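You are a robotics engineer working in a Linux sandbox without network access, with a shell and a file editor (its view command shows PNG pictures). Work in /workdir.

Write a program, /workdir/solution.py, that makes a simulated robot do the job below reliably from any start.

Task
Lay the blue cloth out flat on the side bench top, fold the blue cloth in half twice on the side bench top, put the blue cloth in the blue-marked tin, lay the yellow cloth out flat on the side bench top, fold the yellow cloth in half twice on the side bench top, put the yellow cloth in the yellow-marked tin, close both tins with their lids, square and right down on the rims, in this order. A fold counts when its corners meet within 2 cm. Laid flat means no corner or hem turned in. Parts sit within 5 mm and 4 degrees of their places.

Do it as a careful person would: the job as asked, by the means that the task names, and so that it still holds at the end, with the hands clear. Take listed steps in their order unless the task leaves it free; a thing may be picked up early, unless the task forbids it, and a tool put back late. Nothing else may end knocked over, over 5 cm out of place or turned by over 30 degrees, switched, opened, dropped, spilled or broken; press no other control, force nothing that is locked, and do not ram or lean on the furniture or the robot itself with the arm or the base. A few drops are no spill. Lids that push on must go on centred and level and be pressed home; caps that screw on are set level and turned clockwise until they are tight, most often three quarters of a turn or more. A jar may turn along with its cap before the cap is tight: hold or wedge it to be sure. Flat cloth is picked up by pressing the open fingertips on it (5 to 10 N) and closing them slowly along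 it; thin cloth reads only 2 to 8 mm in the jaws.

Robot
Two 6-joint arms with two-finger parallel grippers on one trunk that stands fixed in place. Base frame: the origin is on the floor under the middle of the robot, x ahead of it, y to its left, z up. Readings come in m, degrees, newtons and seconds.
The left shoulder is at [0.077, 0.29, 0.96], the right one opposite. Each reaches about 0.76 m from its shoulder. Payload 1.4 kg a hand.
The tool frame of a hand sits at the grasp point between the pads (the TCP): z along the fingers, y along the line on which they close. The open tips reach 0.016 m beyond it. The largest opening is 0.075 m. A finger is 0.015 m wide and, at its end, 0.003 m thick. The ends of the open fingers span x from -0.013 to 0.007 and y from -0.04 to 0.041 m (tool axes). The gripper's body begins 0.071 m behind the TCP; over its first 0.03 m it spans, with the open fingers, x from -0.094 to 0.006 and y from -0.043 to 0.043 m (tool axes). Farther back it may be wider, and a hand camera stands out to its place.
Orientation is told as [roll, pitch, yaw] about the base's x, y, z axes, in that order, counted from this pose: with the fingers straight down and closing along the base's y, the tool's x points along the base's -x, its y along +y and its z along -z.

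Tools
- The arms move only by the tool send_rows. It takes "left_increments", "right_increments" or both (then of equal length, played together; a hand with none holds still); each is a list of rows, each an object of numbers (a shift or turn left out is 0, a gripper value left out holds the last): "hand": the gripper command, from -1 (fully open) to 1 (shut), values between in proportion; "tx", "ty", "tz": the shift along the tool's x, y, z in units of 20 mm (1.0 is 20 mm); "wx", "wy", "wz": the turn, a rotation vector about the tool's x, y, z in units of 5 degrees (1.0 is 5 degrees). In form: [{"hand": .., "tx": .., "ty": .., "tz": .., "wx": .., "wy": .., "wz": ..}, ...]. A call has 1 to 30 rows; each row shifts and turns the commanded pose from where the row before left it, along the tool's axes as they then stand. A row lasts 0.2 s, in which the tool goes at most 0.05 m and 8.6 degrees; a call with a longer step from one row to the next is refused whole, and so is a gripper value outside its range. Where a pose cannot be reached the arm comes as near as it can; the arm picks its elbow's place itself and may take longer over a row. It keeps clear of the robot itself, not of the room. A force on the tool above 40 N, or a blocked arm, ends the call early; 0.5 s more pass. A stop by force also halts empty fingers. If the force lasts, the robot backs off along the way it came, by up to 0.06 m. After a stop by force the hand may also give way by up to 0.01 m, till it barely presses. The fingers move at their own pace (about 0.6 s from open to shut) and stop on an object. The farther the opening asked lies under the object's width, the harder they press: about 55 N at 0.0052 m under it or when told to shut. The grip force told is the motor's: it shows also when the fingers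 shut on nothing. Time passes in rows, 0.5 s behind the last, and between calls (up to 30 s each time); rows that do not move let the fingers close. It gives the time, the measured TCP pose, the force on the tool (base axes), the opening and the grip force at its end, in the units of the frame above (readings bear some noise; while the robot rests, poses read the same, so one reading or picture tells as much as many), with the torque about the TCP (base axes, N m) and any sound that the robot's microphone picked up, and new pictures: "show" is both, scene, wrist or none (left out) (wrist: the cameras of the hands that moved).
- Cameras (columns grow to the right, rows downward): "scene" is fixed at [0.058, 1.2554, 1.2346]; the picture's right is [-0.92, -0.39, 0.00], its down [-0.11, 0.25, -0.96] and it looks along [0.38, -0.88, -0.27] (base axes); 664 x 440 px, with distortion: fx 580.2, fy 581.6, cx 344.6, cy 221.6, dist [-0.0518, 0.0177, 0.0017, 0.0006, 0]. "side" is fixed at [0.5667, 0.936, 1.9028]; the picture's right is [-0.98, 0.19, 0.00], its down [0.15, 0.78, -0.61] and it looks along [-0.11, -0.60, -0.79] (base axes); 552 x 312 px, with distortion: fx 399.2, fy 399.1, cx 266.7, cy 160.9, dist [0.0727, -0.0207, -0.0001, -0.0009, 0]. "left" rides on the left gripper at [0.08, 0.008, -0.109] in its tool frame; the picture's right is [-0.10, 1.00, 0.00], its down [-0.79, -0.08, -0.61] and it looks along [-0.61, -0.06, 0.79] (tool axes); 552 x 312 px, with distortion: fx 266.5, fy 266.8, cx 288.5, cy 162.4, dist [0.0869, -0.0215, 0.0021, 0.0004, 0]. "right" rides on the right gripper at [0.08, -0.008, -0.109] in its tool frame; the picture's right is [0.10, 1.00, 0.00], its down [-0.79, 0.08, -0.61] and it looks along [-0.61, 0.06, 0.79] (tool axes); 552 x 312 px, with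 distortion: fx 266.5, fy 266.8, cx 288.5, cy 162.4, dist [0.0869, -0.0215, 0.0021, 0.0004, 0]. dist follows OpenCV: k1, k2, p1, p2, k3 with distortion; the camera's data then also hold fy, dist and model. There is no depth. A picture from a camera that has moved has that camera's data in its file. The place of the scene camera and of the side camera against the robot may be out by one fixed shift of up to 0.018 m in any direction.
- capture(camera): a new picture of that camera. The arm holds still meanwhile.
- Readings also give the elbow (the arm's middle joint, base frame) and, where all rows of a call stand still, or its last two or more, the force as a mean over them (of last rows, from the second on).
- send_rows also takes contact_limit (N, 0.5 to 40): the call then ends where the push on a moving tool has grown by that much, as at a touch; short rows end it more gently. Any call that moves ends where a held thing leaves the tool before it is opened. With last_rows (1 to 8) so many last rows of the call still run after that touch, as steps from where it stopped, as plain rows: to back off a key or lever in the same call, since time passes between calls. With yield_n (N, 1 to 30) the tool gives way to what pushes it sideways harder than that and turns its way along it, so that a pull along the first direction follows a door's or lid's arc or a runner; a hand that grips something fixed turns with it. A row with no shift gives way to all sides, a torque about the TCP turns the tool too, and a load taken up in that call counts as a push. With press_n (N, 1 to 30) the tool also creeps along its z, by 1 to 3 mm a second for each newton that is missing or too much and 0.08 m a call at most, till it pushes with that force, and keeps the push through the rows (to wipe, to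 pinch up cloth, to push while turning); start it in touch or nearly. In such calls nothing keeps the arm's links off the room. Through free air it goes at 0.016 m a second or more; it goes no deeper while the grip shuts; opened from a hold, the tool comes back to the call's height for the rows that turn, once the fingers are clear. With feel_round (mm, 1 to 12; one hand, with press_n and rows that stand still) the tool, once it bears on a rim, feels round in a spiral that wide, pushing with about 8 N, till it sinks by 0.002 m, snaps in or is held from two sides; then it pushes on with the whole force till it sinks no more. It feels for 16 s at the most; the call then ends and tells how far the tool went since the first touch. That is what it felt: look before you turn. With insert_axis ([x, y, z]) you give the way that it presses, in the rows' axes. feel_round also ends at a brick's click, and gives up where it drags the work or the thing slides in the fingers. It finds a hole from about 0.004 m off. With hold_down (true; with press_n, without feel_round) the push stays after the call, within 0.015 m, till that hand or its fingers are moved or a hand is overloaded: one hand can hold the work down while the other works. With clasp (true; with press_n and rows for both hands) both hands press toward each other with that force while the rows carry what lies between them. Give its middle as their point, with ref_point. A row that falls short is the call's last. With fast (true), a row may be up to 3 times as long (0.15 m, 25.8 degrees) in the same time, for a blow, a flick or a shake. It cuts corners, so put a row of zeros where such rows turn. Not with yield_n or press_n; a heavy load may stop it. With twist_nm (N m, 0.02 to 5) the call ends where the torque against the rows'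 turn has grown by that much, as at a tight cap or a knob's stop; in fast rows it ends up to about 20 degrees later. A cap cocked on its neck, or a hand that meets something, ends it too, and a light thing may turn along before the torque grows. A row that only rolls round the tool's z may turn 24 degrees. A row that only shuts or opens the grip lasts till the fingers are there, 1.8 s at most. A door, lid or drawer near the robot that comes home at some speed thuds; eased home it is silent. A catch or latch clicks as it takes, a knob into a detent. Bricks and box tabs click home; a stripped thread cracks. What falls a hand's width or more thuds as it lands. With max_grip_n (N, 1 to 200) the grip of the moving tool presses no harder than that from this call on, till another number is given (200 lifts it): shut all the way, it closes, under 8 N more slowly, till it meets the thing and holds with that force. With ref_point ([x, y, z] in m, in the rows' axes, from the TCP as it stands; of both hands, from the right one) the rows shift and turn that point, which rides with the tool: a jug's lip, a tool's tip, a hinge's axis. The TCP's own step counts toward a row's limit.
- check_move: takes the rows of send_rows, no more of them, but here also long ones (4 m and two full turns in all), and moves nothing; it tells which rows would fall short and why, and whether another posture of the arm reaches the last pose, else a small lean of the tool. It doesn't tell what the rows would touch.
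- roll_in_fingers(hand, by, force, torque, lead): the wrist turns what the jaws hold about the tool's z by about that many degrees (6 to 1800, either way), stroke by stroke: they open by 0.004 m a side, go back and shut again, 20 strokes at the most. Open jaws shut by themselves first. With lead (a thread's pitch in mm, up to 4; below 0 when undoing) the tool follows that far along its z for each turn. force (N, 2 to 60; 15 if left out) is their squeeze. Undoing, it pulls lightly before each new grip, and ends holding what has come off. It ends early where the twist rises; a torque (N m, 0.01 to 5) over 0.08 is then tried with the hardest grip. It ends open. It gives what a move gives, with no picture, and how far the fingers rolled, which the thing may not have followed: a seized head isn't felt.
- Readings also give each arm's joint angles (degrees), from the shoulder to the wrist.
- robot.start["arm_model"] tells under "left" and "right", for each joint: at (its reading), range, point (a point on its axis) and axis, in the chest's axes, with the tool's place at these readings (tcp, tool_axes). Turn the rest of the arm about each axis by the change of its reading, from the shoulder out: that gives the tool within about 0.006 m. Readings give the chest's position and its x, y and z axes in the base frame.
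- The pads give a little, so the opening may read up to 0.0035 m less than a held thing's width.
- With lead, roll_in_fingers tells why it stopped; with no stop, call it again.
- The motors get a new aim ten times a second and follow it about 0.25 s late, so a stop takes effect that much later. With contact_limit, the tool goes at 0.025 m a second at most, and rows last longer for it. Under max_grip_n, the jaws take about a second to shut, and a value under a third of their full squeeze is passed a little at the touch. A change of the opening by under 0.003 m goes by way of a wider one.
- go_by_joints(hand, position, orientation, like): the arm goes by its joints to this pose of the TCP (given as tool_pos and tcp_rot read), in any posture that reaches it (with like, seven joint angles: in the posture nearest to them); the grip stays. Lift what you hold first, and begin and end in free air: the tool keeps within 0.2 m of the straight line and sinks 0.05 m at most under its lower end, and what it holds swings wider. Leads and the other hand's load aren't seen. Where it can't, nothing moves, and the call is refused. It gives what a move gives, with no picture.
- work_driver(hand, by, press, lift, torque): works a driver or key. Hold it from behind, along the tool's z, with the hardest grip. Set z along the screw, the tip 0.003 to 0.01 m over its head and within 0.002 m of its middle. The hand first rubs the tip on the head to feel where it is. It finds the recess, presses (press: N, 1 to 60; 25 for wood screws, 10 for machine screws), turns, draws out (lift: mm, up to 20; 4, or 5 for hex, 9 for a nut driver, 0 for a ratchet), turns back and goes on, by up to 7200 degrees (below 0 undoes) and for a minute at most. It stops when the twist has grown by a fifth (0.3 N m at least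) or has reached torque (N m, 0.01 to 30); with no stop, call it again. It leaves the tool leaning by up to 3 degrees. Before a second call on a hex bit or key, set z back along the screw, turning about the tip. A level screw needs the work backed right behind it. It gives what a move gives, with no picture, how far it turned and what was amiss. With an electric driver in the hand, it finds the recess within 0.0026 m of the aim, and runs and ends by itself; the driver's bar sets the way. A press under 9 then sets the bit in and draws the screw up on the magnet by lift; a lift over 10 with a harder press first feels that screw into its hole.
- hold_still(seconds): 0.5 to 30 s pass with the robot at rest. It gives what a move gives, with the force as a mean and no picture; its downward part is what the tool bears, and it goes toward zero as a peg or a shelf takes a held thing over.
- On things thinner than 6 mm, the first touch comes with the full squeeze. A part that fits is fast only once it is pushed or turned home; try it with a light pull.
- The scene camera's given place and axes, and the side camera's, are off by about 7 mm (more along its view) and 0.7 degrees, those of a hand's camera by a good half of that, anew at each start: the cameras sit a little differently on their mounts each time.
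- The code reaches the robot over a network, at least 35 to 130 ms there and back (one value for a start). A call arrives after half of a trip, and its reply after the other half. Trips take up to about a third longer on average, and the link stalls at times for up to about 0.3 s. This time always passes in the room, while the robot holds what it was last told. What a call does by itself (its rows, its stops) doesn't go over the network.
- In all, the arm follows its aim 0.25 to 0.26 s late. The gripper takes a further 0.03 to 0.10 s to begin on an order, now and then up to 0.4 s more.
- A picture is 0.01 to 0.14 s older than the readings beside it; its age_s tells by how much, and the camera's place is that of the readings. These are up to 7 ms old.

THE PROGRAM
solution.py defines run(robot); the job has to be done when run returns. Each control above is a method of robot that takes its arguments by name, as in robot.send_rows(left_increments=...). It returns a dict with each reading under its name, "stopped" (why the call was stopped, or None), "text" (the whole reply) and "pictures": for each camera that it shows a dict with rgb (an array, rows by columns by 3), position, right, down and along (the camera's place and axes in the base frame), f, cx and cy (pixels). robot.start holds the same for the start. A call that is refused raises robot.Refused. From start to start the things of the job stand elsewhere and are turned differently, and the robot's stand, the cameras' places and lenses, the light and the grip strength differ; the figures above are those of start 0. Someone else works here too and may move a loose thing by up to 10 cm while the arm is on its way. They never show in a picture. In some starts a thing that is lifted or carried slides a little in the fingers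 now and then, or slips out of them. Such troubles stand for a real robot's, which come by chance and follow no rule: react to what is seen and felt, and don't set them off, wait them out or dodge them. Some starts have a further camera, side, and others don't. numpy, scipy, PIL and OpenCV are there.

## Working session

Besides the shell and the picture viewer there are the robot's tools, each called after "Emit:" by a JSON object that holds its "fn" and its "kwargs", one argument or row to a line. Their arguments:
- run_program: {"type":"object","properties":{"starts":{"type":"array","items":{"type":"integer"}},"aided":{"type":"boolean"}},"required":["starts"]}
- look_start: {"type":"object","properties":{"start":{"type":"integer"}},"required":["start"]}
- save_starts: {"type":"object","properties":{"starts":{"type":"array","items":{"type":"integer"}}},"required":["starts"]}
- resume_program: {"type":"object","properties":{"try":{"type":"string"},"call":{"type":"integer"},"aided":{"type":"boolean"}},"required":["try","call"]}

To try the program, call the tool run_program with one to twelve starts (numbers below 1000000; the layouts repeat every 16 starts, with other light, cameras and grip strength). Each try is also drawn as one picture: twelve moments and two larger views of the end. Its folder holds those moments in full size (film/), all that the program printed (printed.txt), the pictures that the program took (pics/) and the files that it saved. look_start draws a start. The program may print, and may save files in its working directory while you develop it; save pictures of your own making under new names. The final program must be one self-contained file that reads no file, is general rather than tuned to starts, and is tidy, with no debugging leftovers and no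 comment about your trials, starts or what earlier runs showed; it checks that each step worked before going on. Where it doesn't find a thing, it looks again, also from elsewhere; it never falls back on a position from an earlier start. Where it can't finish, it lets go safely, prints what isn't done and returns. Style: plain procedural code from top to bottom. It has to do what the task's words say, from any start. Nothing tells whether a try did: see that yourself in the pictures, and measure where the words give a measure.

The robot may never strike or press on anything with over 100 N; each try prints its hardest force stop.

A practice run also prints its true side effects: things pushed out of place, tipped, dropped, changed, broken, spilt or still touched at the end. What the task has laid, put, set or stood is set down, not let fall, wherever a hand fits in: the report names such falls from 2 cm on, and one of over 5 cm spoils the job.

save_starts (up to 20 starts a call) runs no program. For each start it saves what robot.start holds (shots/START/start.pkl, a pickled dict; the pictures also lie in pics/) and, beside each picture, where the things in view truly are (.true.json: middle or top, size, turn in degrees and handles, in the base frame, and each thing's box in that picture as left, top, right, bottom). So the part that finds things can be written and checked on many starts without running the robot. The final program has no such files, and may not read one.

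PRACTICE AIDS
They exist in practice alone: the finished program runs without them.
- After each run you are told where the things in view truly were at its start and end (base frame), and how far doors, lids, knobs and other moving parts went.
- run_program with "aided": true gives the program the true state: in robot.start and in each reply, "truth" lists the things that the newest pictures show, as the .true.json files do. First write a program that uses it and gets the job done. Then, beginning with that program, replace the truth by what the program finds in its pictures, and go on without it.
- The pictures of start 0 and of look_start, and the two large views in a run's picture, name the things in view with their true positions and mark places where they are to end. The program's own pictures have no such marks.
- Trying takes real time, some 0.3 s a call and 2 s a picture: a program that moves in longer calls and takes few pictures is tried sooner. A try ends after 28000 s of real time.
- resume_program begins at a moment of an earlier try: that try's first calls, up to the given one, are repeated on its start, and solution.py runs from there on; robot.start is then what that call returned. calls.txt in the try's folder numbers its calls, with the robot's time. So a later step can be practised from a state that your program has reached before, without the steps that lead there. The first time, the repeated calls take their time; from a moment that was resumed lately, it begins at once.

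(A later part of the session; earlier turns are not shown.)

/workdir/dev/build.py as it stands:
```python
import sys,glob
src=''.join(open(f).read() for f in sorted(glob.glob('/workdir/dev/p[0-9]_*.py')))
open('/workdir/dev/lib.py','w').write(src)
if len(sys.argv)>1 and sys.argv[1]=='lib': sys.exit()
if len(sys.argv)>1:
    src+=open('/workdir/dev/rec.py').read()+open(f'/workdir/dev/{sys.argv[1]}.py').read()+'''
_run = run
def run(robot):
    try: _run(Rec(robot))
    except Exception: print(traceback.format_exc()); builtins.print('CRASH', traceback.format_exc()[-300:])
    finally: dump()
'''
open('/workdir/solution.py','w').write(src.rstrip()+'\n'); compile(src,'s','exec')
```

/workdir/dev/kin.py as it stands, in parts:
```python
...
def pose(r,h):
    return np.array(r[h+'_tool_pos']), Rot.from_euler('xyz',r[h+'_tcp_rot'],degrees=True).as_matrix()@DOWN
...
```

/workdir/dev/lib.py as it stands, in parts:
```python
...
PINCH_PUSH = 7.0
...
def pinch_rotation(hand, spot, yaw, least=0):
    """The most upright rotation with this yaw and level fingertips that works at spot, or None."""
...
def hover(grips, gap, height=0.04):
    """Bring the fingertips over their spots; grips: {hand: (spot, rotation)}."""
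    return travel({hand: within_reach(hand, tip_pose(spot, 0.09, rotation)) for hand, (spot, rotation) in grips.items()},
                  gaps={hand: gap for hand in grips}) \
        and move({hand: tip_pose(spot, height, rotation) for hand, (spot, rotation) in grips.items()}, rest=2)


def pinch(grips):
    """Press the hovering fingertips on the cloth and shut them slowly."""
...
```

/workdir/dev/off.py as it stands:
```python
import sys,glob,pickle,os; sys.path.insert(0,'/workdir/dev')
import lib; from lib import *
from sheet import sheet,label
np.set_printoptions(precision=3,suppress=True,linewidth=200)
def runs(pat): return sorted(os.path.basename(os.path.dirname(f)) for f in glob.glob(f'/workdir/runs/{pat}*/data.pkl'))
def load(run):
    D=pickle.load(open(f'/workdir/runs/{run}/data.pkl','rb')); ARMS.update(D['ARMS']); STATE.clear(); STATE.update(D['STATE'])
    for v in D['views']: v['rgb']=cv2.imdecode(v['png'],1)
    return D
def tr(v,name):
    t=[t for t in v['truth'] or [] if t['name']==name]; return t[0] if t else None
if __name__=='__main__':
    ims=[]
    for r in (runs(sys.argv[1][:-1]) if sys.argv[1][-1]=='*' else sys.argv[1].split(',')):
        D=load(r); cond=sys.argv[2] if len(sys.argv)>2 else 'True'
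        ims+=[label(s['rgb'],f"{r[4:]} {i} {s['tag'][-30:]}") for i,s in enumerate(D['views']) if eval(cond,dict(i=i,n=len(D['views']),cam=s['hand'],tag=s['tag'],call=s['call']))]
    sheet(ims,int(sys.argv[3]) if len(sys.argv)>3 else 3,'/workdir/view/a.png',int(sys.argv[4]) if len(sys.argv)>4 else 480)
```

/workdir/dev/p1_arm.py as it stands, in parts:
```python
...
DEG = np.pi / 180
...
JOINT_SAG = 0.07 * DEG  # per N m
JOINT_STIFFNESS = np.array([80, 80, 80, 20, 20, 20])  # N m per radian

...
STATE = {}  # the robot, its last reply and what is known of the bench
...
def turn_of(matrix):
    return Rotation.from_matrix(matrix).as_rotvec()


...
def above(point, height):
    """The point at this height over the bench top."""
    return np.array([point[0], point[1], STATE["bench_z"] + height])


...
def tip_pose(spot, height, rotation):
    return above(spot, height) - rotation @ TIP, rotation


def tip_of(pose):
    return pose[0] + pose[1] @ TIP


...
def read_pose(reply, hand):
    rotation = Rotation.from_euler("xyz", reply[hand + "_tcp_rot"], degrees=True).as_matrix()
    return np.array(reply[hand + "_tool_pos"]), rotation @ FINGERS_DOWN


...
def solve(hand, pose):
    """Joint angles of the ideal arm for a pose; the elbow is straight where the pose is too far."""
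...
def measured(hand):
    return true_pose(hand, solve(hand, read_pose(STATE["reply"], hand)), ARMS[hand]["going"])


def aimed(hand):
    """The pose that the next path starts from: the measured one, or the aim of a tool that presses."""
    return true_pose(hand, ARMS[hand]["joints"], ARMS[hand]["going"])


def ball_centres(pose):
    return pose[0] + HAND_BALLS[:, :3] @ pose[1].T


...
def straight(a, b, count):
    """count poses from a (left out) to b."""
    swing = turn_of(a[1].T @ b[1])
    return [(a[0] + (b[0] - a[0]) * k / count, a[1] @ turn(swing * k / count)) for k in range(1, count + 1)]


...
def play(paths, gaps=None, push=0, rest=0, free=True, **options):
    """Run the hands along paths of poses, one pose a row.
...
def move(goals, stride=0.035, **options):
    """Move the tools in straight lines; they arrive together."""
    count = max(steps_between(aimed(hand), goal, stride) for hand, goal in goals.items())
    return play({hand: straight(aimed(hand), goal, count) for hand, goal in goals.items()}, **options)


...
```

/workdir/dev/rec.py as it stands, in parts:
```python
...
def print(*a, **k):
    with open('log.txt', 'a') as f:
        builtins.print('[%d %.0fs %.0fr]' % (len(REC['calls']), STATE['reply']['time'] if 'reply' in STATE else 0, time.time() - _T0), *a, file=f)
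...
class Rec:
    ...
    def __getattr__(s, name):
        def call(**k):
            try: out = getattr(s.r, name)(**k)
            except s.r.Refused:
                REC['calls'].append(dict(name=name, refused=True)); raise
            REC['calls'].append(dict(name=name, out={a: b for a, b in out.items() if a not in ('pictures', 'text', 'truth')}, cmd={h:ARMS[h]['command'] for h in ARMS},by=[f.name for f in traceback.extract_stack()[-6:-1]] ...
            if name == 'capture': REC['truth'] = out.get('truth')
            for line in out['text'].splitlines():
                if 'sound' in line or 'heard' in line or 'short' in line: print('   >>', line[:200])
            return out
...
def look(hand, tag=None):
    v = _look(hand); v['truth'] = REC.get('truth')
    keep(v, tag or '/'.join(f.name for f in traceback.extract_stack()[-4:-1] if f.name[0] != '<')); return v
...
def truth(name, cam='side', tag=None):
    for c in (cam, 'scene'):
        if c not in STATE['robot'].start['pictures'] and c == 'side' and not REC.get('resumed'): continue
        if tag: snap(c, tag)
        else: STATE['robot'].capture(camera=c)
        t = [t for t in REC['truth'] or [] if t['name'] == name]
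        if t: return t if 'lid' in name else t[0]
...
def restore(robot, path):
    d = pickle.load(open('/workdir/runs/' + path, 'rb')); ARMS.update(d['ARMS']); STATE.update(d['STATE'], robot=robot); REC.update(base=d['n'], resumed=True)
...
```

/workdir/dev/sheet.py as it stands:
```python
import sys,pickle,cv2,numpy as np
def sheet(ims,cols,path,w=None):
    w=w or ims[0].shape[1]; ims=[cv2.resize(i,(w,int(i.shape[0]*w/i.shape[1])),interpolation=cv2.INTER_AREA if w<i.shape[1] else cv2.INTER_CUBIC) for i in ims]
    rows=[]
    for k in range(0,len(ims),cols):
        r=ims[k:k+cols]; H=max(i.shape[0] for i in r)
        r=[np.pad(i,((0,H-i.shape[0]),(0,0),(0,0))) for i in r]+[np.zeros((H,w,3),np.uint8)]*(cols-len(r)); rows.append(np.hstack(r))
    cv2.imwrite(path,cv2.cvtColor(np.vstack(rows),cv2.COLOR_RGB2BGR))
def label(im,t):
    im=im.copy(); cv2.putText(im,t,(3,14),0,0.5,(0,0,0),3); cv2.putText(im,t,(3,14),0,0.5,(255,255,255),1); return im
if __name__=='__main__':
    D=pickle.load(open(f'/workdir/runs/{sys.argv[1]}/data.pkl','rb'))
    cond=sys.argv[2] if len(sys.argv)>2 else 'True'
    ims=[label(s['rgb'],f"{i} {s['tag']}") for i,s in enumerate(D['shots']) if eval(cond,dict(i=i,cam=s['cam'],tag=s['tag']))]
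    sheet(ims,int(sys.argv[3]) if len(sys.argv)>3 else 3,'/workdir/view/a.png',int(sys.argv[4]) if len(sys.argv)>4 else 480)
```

View /workdir/view/a.png

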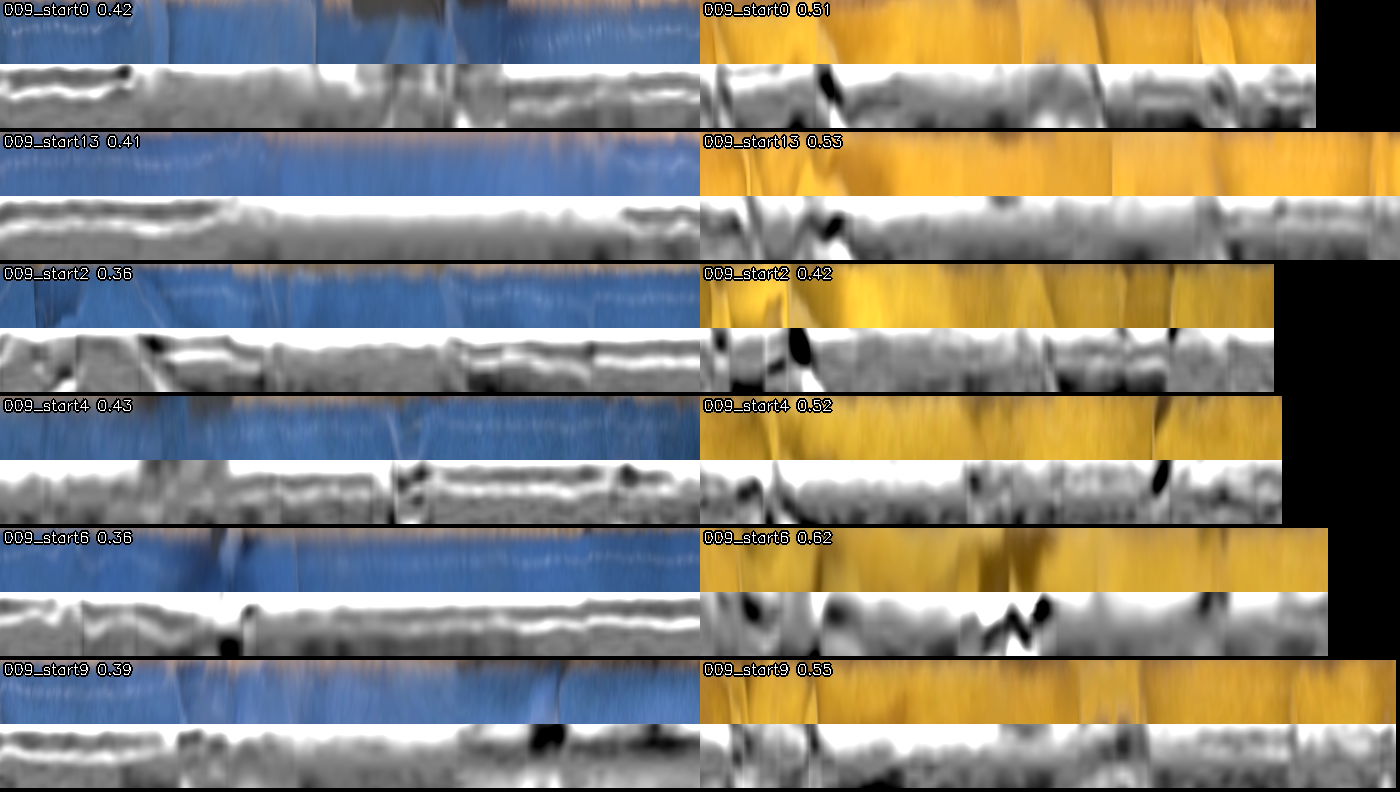

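```bash
cd /workdir/dev; sed -i 's/\[80, 80, 80, 20, 20, 20\]/[80, 80, 80, 12, 12, 12]/' p1_arm.py; grep MARK ../runs/009_start4/log.txt | tail -1; cat > x_pinch.py <<'E'

def run(robot):
    global PINCH_PUSH
    restore(robot,'009_start4/mark_205.pkl'); rng=np.random.default_rng(1); h='left'
    for k in range(40):
        gap=[.014,.02,.025,.03,.038][k%5]; PINCH_PUSH=[2,6][k//5%2]; yaw=rng.uniform(-80,30)*DEG; lean=[0,0,30,-15][k//10]
        spot=np.array([.365,.085])+rng.uniform(-.035,.035,2); R=pinch_rotation(h,spot,yaw,lean); g={h:(spot,R)}
        hover(g,gap,0.03); ok=pinch(g); r=STATE['reply']; m=measured(h)
        ok2=move({h:tip_pose(spot,0.03,R)},stride=.012); r2=STATE['reply']; t=truth('blue cloth')
        if k<10: look(h,'up')
        print(gap,PINCH_PUSH,lean,'|',int(ok),int(ok2),r2['left_finger_gap'],'top %.0f'%((t['top_z']-.73)*1e3),'F %.0f'%r['left_contact_force'][2],np.round(R.T@(tip_of(m)-above(spot,0))*1e3),np.round(turn_of(R.T@m[1])/DEG))
        play({h:straight(aimed(h),tip_pose(spot,0.001,R),3)},gaps={h:[0,0,0,0,gap/3,gap*2/3,gap]},rest=4,free=False)
E
python3 build.py x_pinch
```

```text
[205 314s 425r] MARK state 205
```

Emit:
{"fn": "resume_program", "kwargs": {
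  "try": "009_start4",
  "call": 205,
  "aided": true
}}

```text
refused: call: 1 to 204 in that try
```

```bash
cd /workdir; cat > dev/L <<'E'
#!/bin/bash
# L runprefix [grep -E pattern] [width]
for d in /workdir/runs/$1*; do echo "== $(basename $d)"; grep -v "MARK\|>>" $d/log.txt | grep -E "${2:-.}" | sed 's/ [0-9]*s [0-9]*r\]/]/g; s/np.float64//g; s/\. / /g; s/  */ /g; s/; the commanded pose.*//' | cut -c1-${3:-160}; done
E
chmod +x dev/L; dev/L 010 | cut -d' ' -f2- | sort -n
```

```text
010*grep: /workdir/runs/010*/log.txt: No such file or directory
```

```bash
cd /workdir/dev; sed -i "s/REC\['calls'\].append(dict(name=name, refused=True)); raise/print('refused',name); raise/" rec.py; python3 build.py x_pinch
```

```text
(no output)
```

Emit:
{"fn": "resume_program", "kwargs": {
  "try": "009_start4",
  "call": 204,
  "aided": true
}}

```text
start 4: the program ran to its end; ended at 886 s after 372 calls; force stops 5, the hardest at 40 N; side effects: none; picture: runs/010_start4/film.png
truly, at the start (base frame, m): blue cloth middle [0.264, 0.274, 0.744], its own corners [[0.217, 0.357, 0.731], [0.272, 0.301, 0.731], [0.297, 0.221, 0.746], [0.225, 0.326, 0.731]], 30% lying open; side bench top top [0.434, 0.01, 0.73], turned -90.0 degrees; blue-marked tin top [0.304, -0.17, 0.733], turned -90.0 degrees; yellow cloth middle [0.51, 0.283, 0.744], its own corners [[0.408, 0.342, 0.732], [0.432, 0.307, 0.731], [0.611, 0.282, 0.731], [0.588, 0.325, 0.732]], 27% lying open; yellow-marked tin top [0.486, -0.17, 0.733], turned -90.0 degrees; square tin lid middle [0.279, -0.377, 0.747], turned -93.0 degrees; square tin lid middle [0.581, -0.374, 0.747], turned -97.0 degrees; strapped tin pair middle [0.395, -0.17, 0.75], turned -90.0 degrees
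truly, at the end (base frame, m): blue cloth middle [0.368, 0.197, 0.741], its own corners [[0.308, 0.177, 0.74], [0.383, 0.169, 0.733], [0.495, 0.227, 0.731], [0.422, 0.207, 0.738]], 35% lying open; side bench top top [0.434, 0.01, 0.73], turned -90.0 degrees; blue-marked tin top [0.304, -0.171, 0.733], turned -90.0 degrees; yellow cloth middle [0.509, 0.281, 0.742], its own corners [[0.406, 0.34, 0.732], [0.432, 0.308, 0.731], [0.611, 0.281, 0.731], [0.589, 0.326, 0.731]], 28% lying open; yellow-marked tin top [0.486, -0.17, 0.733], turned -90.0 degrees; square tin lid middle [0.279, -0.377, 0.747], turned -93.0 degrees; square tin lid middle [0.581, -0.374, 0.747], turned -97.0 degrees; strapped tin pair middle [0.395, -0.17, 0.75], turned -90.0 degrees
```

```bash
cd /workdir; ls runs | tail -2; dev/L 01 | cut -d' ' -f2- | sort -n
```

```text
009_start9
010_start4
move cut short: stopped in row 10 (left hand): the force on the tool passed its limit at 40 N (the readings are from after the stop)
move cut short: stopped in row 4 (left hand): the force on the tool passed its limit at 40 N (the readings are from after the stop)
move cut short: stopped in row 4 (left hand): the force on the tool passed its limit at 40 N (the readings are from after the stop)
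move cut short: stopped in row 5 (left hand): the force on the tool passed its limit at 40 N (the readings are from after the stop)
move cut short: stopped in row 5 (left hand): the force on the tool passed its limit at 40 N (the readings are from after the stop)
0.014 2 -15 | 1 1 0.0 top 35 F 6 [-1 -0 -0.] [-0 -0 -0.]
0.014 2 0 | 1 1 0.0 top 35 F 5 [ 4 -0 3.] [ 0 1 -0.]
0.014 2 0 | 1 1 0.0 top 35 F 5 [4 0 2.] [ 0 1 -1.]
0.014 2 30 | 0 1 0.0 top 35 F 6 [ 1 -0 -2.] [0 1 0.]
0.014 6 -15 | 1 1 0.0 top 35 F 9 [ 1 -2 1.] [0 0 0.]
0.014 6 0 | 1 1 0.0 top 35 F 8 [3 1 3.] [0 0 0.]
0.014 6 0 | 1 1 0.0 top 35 F 9 [ 1 -0 2.] [0 1 0.]
0.014 6 30 | 1 1 0.0 top 35 F 12 [ 3 -4 -1.] [ 1 1 -0.]
0.02 2 -15 | 1 1 0.0 top 35 F 5 [ 3 -3 0.] [ 1 1 -0.]
0.02 2 0 | 1 1 0.0 top 35 F 5 [-1 0 2.] [-0 -0 -0.]
0.02 2 0 | 1 1 0.0 top 35 F 5 [-1 1 2.] [-0 -0 -0.]
0.02 2 30 | 1 1 0.0 top 35 F 7 [ 2 1 -1.] [-0 0 -0.]
0.02 6 -15 | 1 1 0.0 top 35 F 10 [-1 1 0.] [-0 -0 -0.]
0.02 6 0 | 1 1 0.0 top 35 F 10 [ 3 -1 3.] [0 0 0.]
0.02 6 0 | 1 1 0.0 top 35 F 9 [-1 -3 3.] [ 1 -0 -0.]
0.02 6 30 | 1 1 0.0 top 35 F 12 [1 0 0.] [0 0 0.]
0.025 2 -15 | 1 1 0.0 top 35 F 5 [-0 -2 0.] [0 0 0.]
0.025 2 0 | 1 1 0.0 top 35 F 5 [ 1 -2 2.] [1 0 0.]
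0.025 2 0 | 1 1 0.0 top 35 F 5 [0 1 2.] [-0 0 -0.]
0.025 2 30 | 0 1 0.0 top 35 F 6 [ 1 -1 -2.] [0 0 1.]
0.025 6 -15 | 1 1 0.0 top 35 F 10 [-0 -4 0.] [1 0 1.]
0.025 6 0 | 1 1 0.0 top 35 F 8 [3 2 2.] [-0 0 0.]
0.025 6 0 | 1 1 0.0 top 35 F 9 [ 2 -2 3.] [0 0 0.]
0.025 6 30 | 1 1 0.0 top 35 F 12 [ 4 -2 -2.] [ 0 1 -0.]
0.03 2 -15 | 1 1 0.0 top 35 F 5 [1 0 0.] [-0 0 0.]
0.03 2 0 | 1 1 0.0 top 35 F 4 [ 1 -2 2.] [ 1 0 -1.]
0.03 2 0 | 1 1 0.0 top 35 F 4 [ 1 -3 2.] [ 0 0 -1.]
0.03 2 30 | 1 1 0.0 top 35 F 7 [ 0 -0 -1.] [ 0 -0 1.]
0.03 6 -15 | 1 1 0.0 top 35 F 9 [ 2 -0 1.] [-0 0 -0.]
0.03 6 0 | 1 1 0.0 top 35 F 10 [ 1 -2 2.] [0 0 0.]
0.03 6 0 | 1 1 0.0 top 35 F 10 [1 2 3.] [-0 0 -0.]
0.03 6 30 | 0 1 0.0 top 35 F 5 [ 1 4 -2.] [-1 0 -0.]
0.038 2 -15 | 1 1 0.0 top 35 F 6 [1 1 0.] [-0 0 0.]
0.038 2 0 | 1 1 0.0 top 35 F 5 [ 1 -4 3.] [ 0 0 -0.]
0.038 2 0 | 1 1 0.0 top 35 F 5 [ 2 -0 2.] [ 0 0 -0.]
0.038 2 30 | 1 1 0.0 top 35 F 8 [-0 0 -0.] [ 0 -0 1.]
0.038 6 -15 | 1 1 0.0 top 35 F 8 [-2 -1 1.] [ 0 -0 0.]
0.038 6 0 | 1 1 0.0 top 35 F 9 [ 2 -1 2.] [ 0 0 -0.]
0.038 6 0 | 1 1 0.0 top 35 F 9 [3 2 3.] [-0 0 -0.]
0.038 6 30 | 1 1 0.0 top 35 F 13 [ 2 -1 -1.] [ 1 0 -0.]
010_start4
```

```bash
cd /workdir; head -4 runs/010_start4/log.txt | cut -c1-200; grep -n "cut short" runs/010_start4/log.txt | cut -c1-60;  diff <(head -204 runs/009_start4/calls.txt) <(head -204 runs/010_start4/calls.txt) | head -6 | cut -c1-200; sed -n 202,208p runs/010_start4/calls.txt | cut -c1-200; ls runs/010_start4/film; cat > dev/film.py <<'E'
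import sys,glob,cv2; sys.path.insert(0,'/workdir/dev')
from sheet import sheet,label
F=sorted(glob.glob(f'/workdir/runs/{sys.argv[1]}/film/*.png')); I=eval(sys.argv[2])
sheet([label(cv2.imread(F[i])[...,::-1].copy(),F[i].split('/')[-1]) for i in I],3,'/workdir/view/a.png',450)
E
python3 dev/film.py 010_start4 [3,4,5,6,8,9]
```

```text
[8 336s 298r] 0.014 2 0 | 1 1 0.0 top 35 F 5 [ 4. -0.  3.] [ 0.  1. -0.]
[18 350s 306r] 0.02 2 0 | 1 1 0.0 top 35 F 5 [-1.  1.  2.] [-0. -0. -0.]
[27 362s 312r] 0.025 2 0 | 1 1 0.0 top 35 F 5 [0. 1. 2.] [-0.  0. -0.]
[37 377s 321r] 0.03 2 0 | 1 1 0.0 top 35 F 4 [ 1. -2.  2.] [ 1.  0. -1.]
21:[194 611s 444r] move cut short: stopped in row 4 (left ha
23:[197 614s 446r] move cut short: stopped in row 5 (left ha
25:[213 637s 457r] move cut short: stopped in row 4 (left ha
32:[268 727s 508r] move cut short: stopped in row 10 (left h
34:[271 729s 511r] move cut short: stopped in row 5 (left ha
98,204c98,204
< 98 177.5 s send_rows
< 99 177.5 s capture
< 100 178.3 s go_by_joints
< 101 183.9 s send_rows
< 102 184.0 s capture
202 322.8 s capture
203 322.9 s capture
204 324.0 s hold_still
205 327.6 s send_rows
206 329.0 s send_rows
207 330.4 s send_rows
208 331.6 s send_rows
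00_0s.png
01_37s.png
02_62s.png
03_100s.png
04_154s.png
05_220s.png
06_282s.png
07_397s.png
08_491s.png
09_675s.png
10_791s.png
11_886s.png
```

View /workdir/view/a.png

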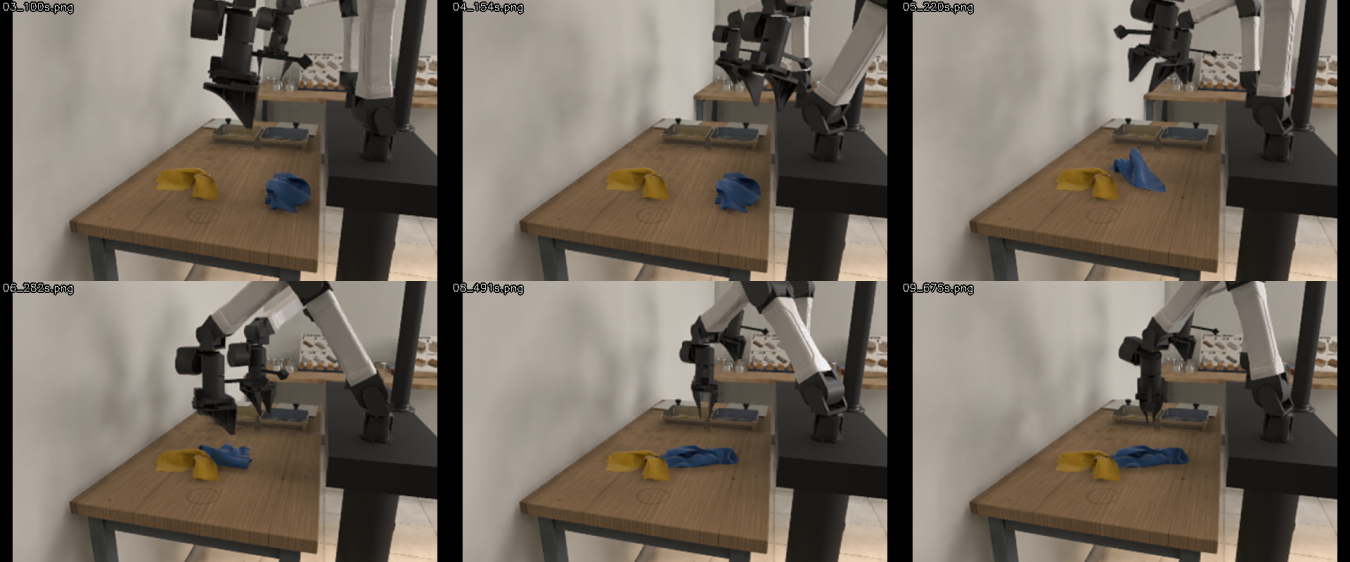

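```bash
cd /workdir/dev; cat > t_a.py <<'E'
from off import *
D=load('010_start4')
for i,c in enumerate(D['calls']):
    if c.get('out',{}).get('stopped'):
        for d in D['calls'][i-1:i+1]:
            o=d['out']; p=read_pose(o,'left'); print(i,d['by'][-3:],p[0],o['left_tcp_rot'],o['left_contact_force'],o['left_finger_gap'],'cam',ball_centres(p)[9],'cmd',d['cmd']['left'][0],np.round(solve('left',p)/DEG))
E
python3 t_a.py; grep -c refused ../runs/009_start13/log.txt; tail -1 ../runs/009_start13/calls.txt;  tail -1 ../runs/009_start6/calls.txt; grep MARK ../runs/009_start13/log.txt | tail -1
```

```text
193 ['settle', 'move', 'play'] [0.333 0.095 0.763] [-0.2, -32.1, -47.4] [-0.2, -0.4, 1.9] 0.0138 cam [0.243 0.194 0.817] cmd [0.336 0.092 0.76 ] [-35.  22. 126.   0.   7.  11.]
193 ['run', 'pinch', 'play'] [0.332 0.095 0.751] [-0.3, -31.5, -47.4] [-1.8, 1.8, 5.5] 0.0138 cam [0.242 0.194 0.806] cmd [0.323 0.1   0.736] [-35.  25. 126.  -2.   7.  11.]
0
197 336.8 s hold_still
179 284.8 s hold_still
[197 337s 438r] MARK state 197Traceback (most recent call last):
  File "/workdir/dev/t_a.py", line 6, in <module>
    o=d['out']; p=read_pose(o,'left'); print(i,d['by'][-3:],p[0],o['left_tcp_rot'],o['left_contact_force'],o['left_finger_gap'],'cam',ball_centres(p)[9],'cmd',d['cmd']['left'][0],np.round(solve('left',p)/DEG))
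                  ~~~~~~~~~^^^^^^^^^^
  File "/workdir/dev/lib.py", line 98, in read_pose
    rotation = Rotation.from_euler("xyz", reply[hand + "_tcp_rot"], degrees=True).as_matrix()
                                          ~~~~~^^^^^^^^^^^^^^^^^^^
KeyError: 'left_tcp_rot'
```

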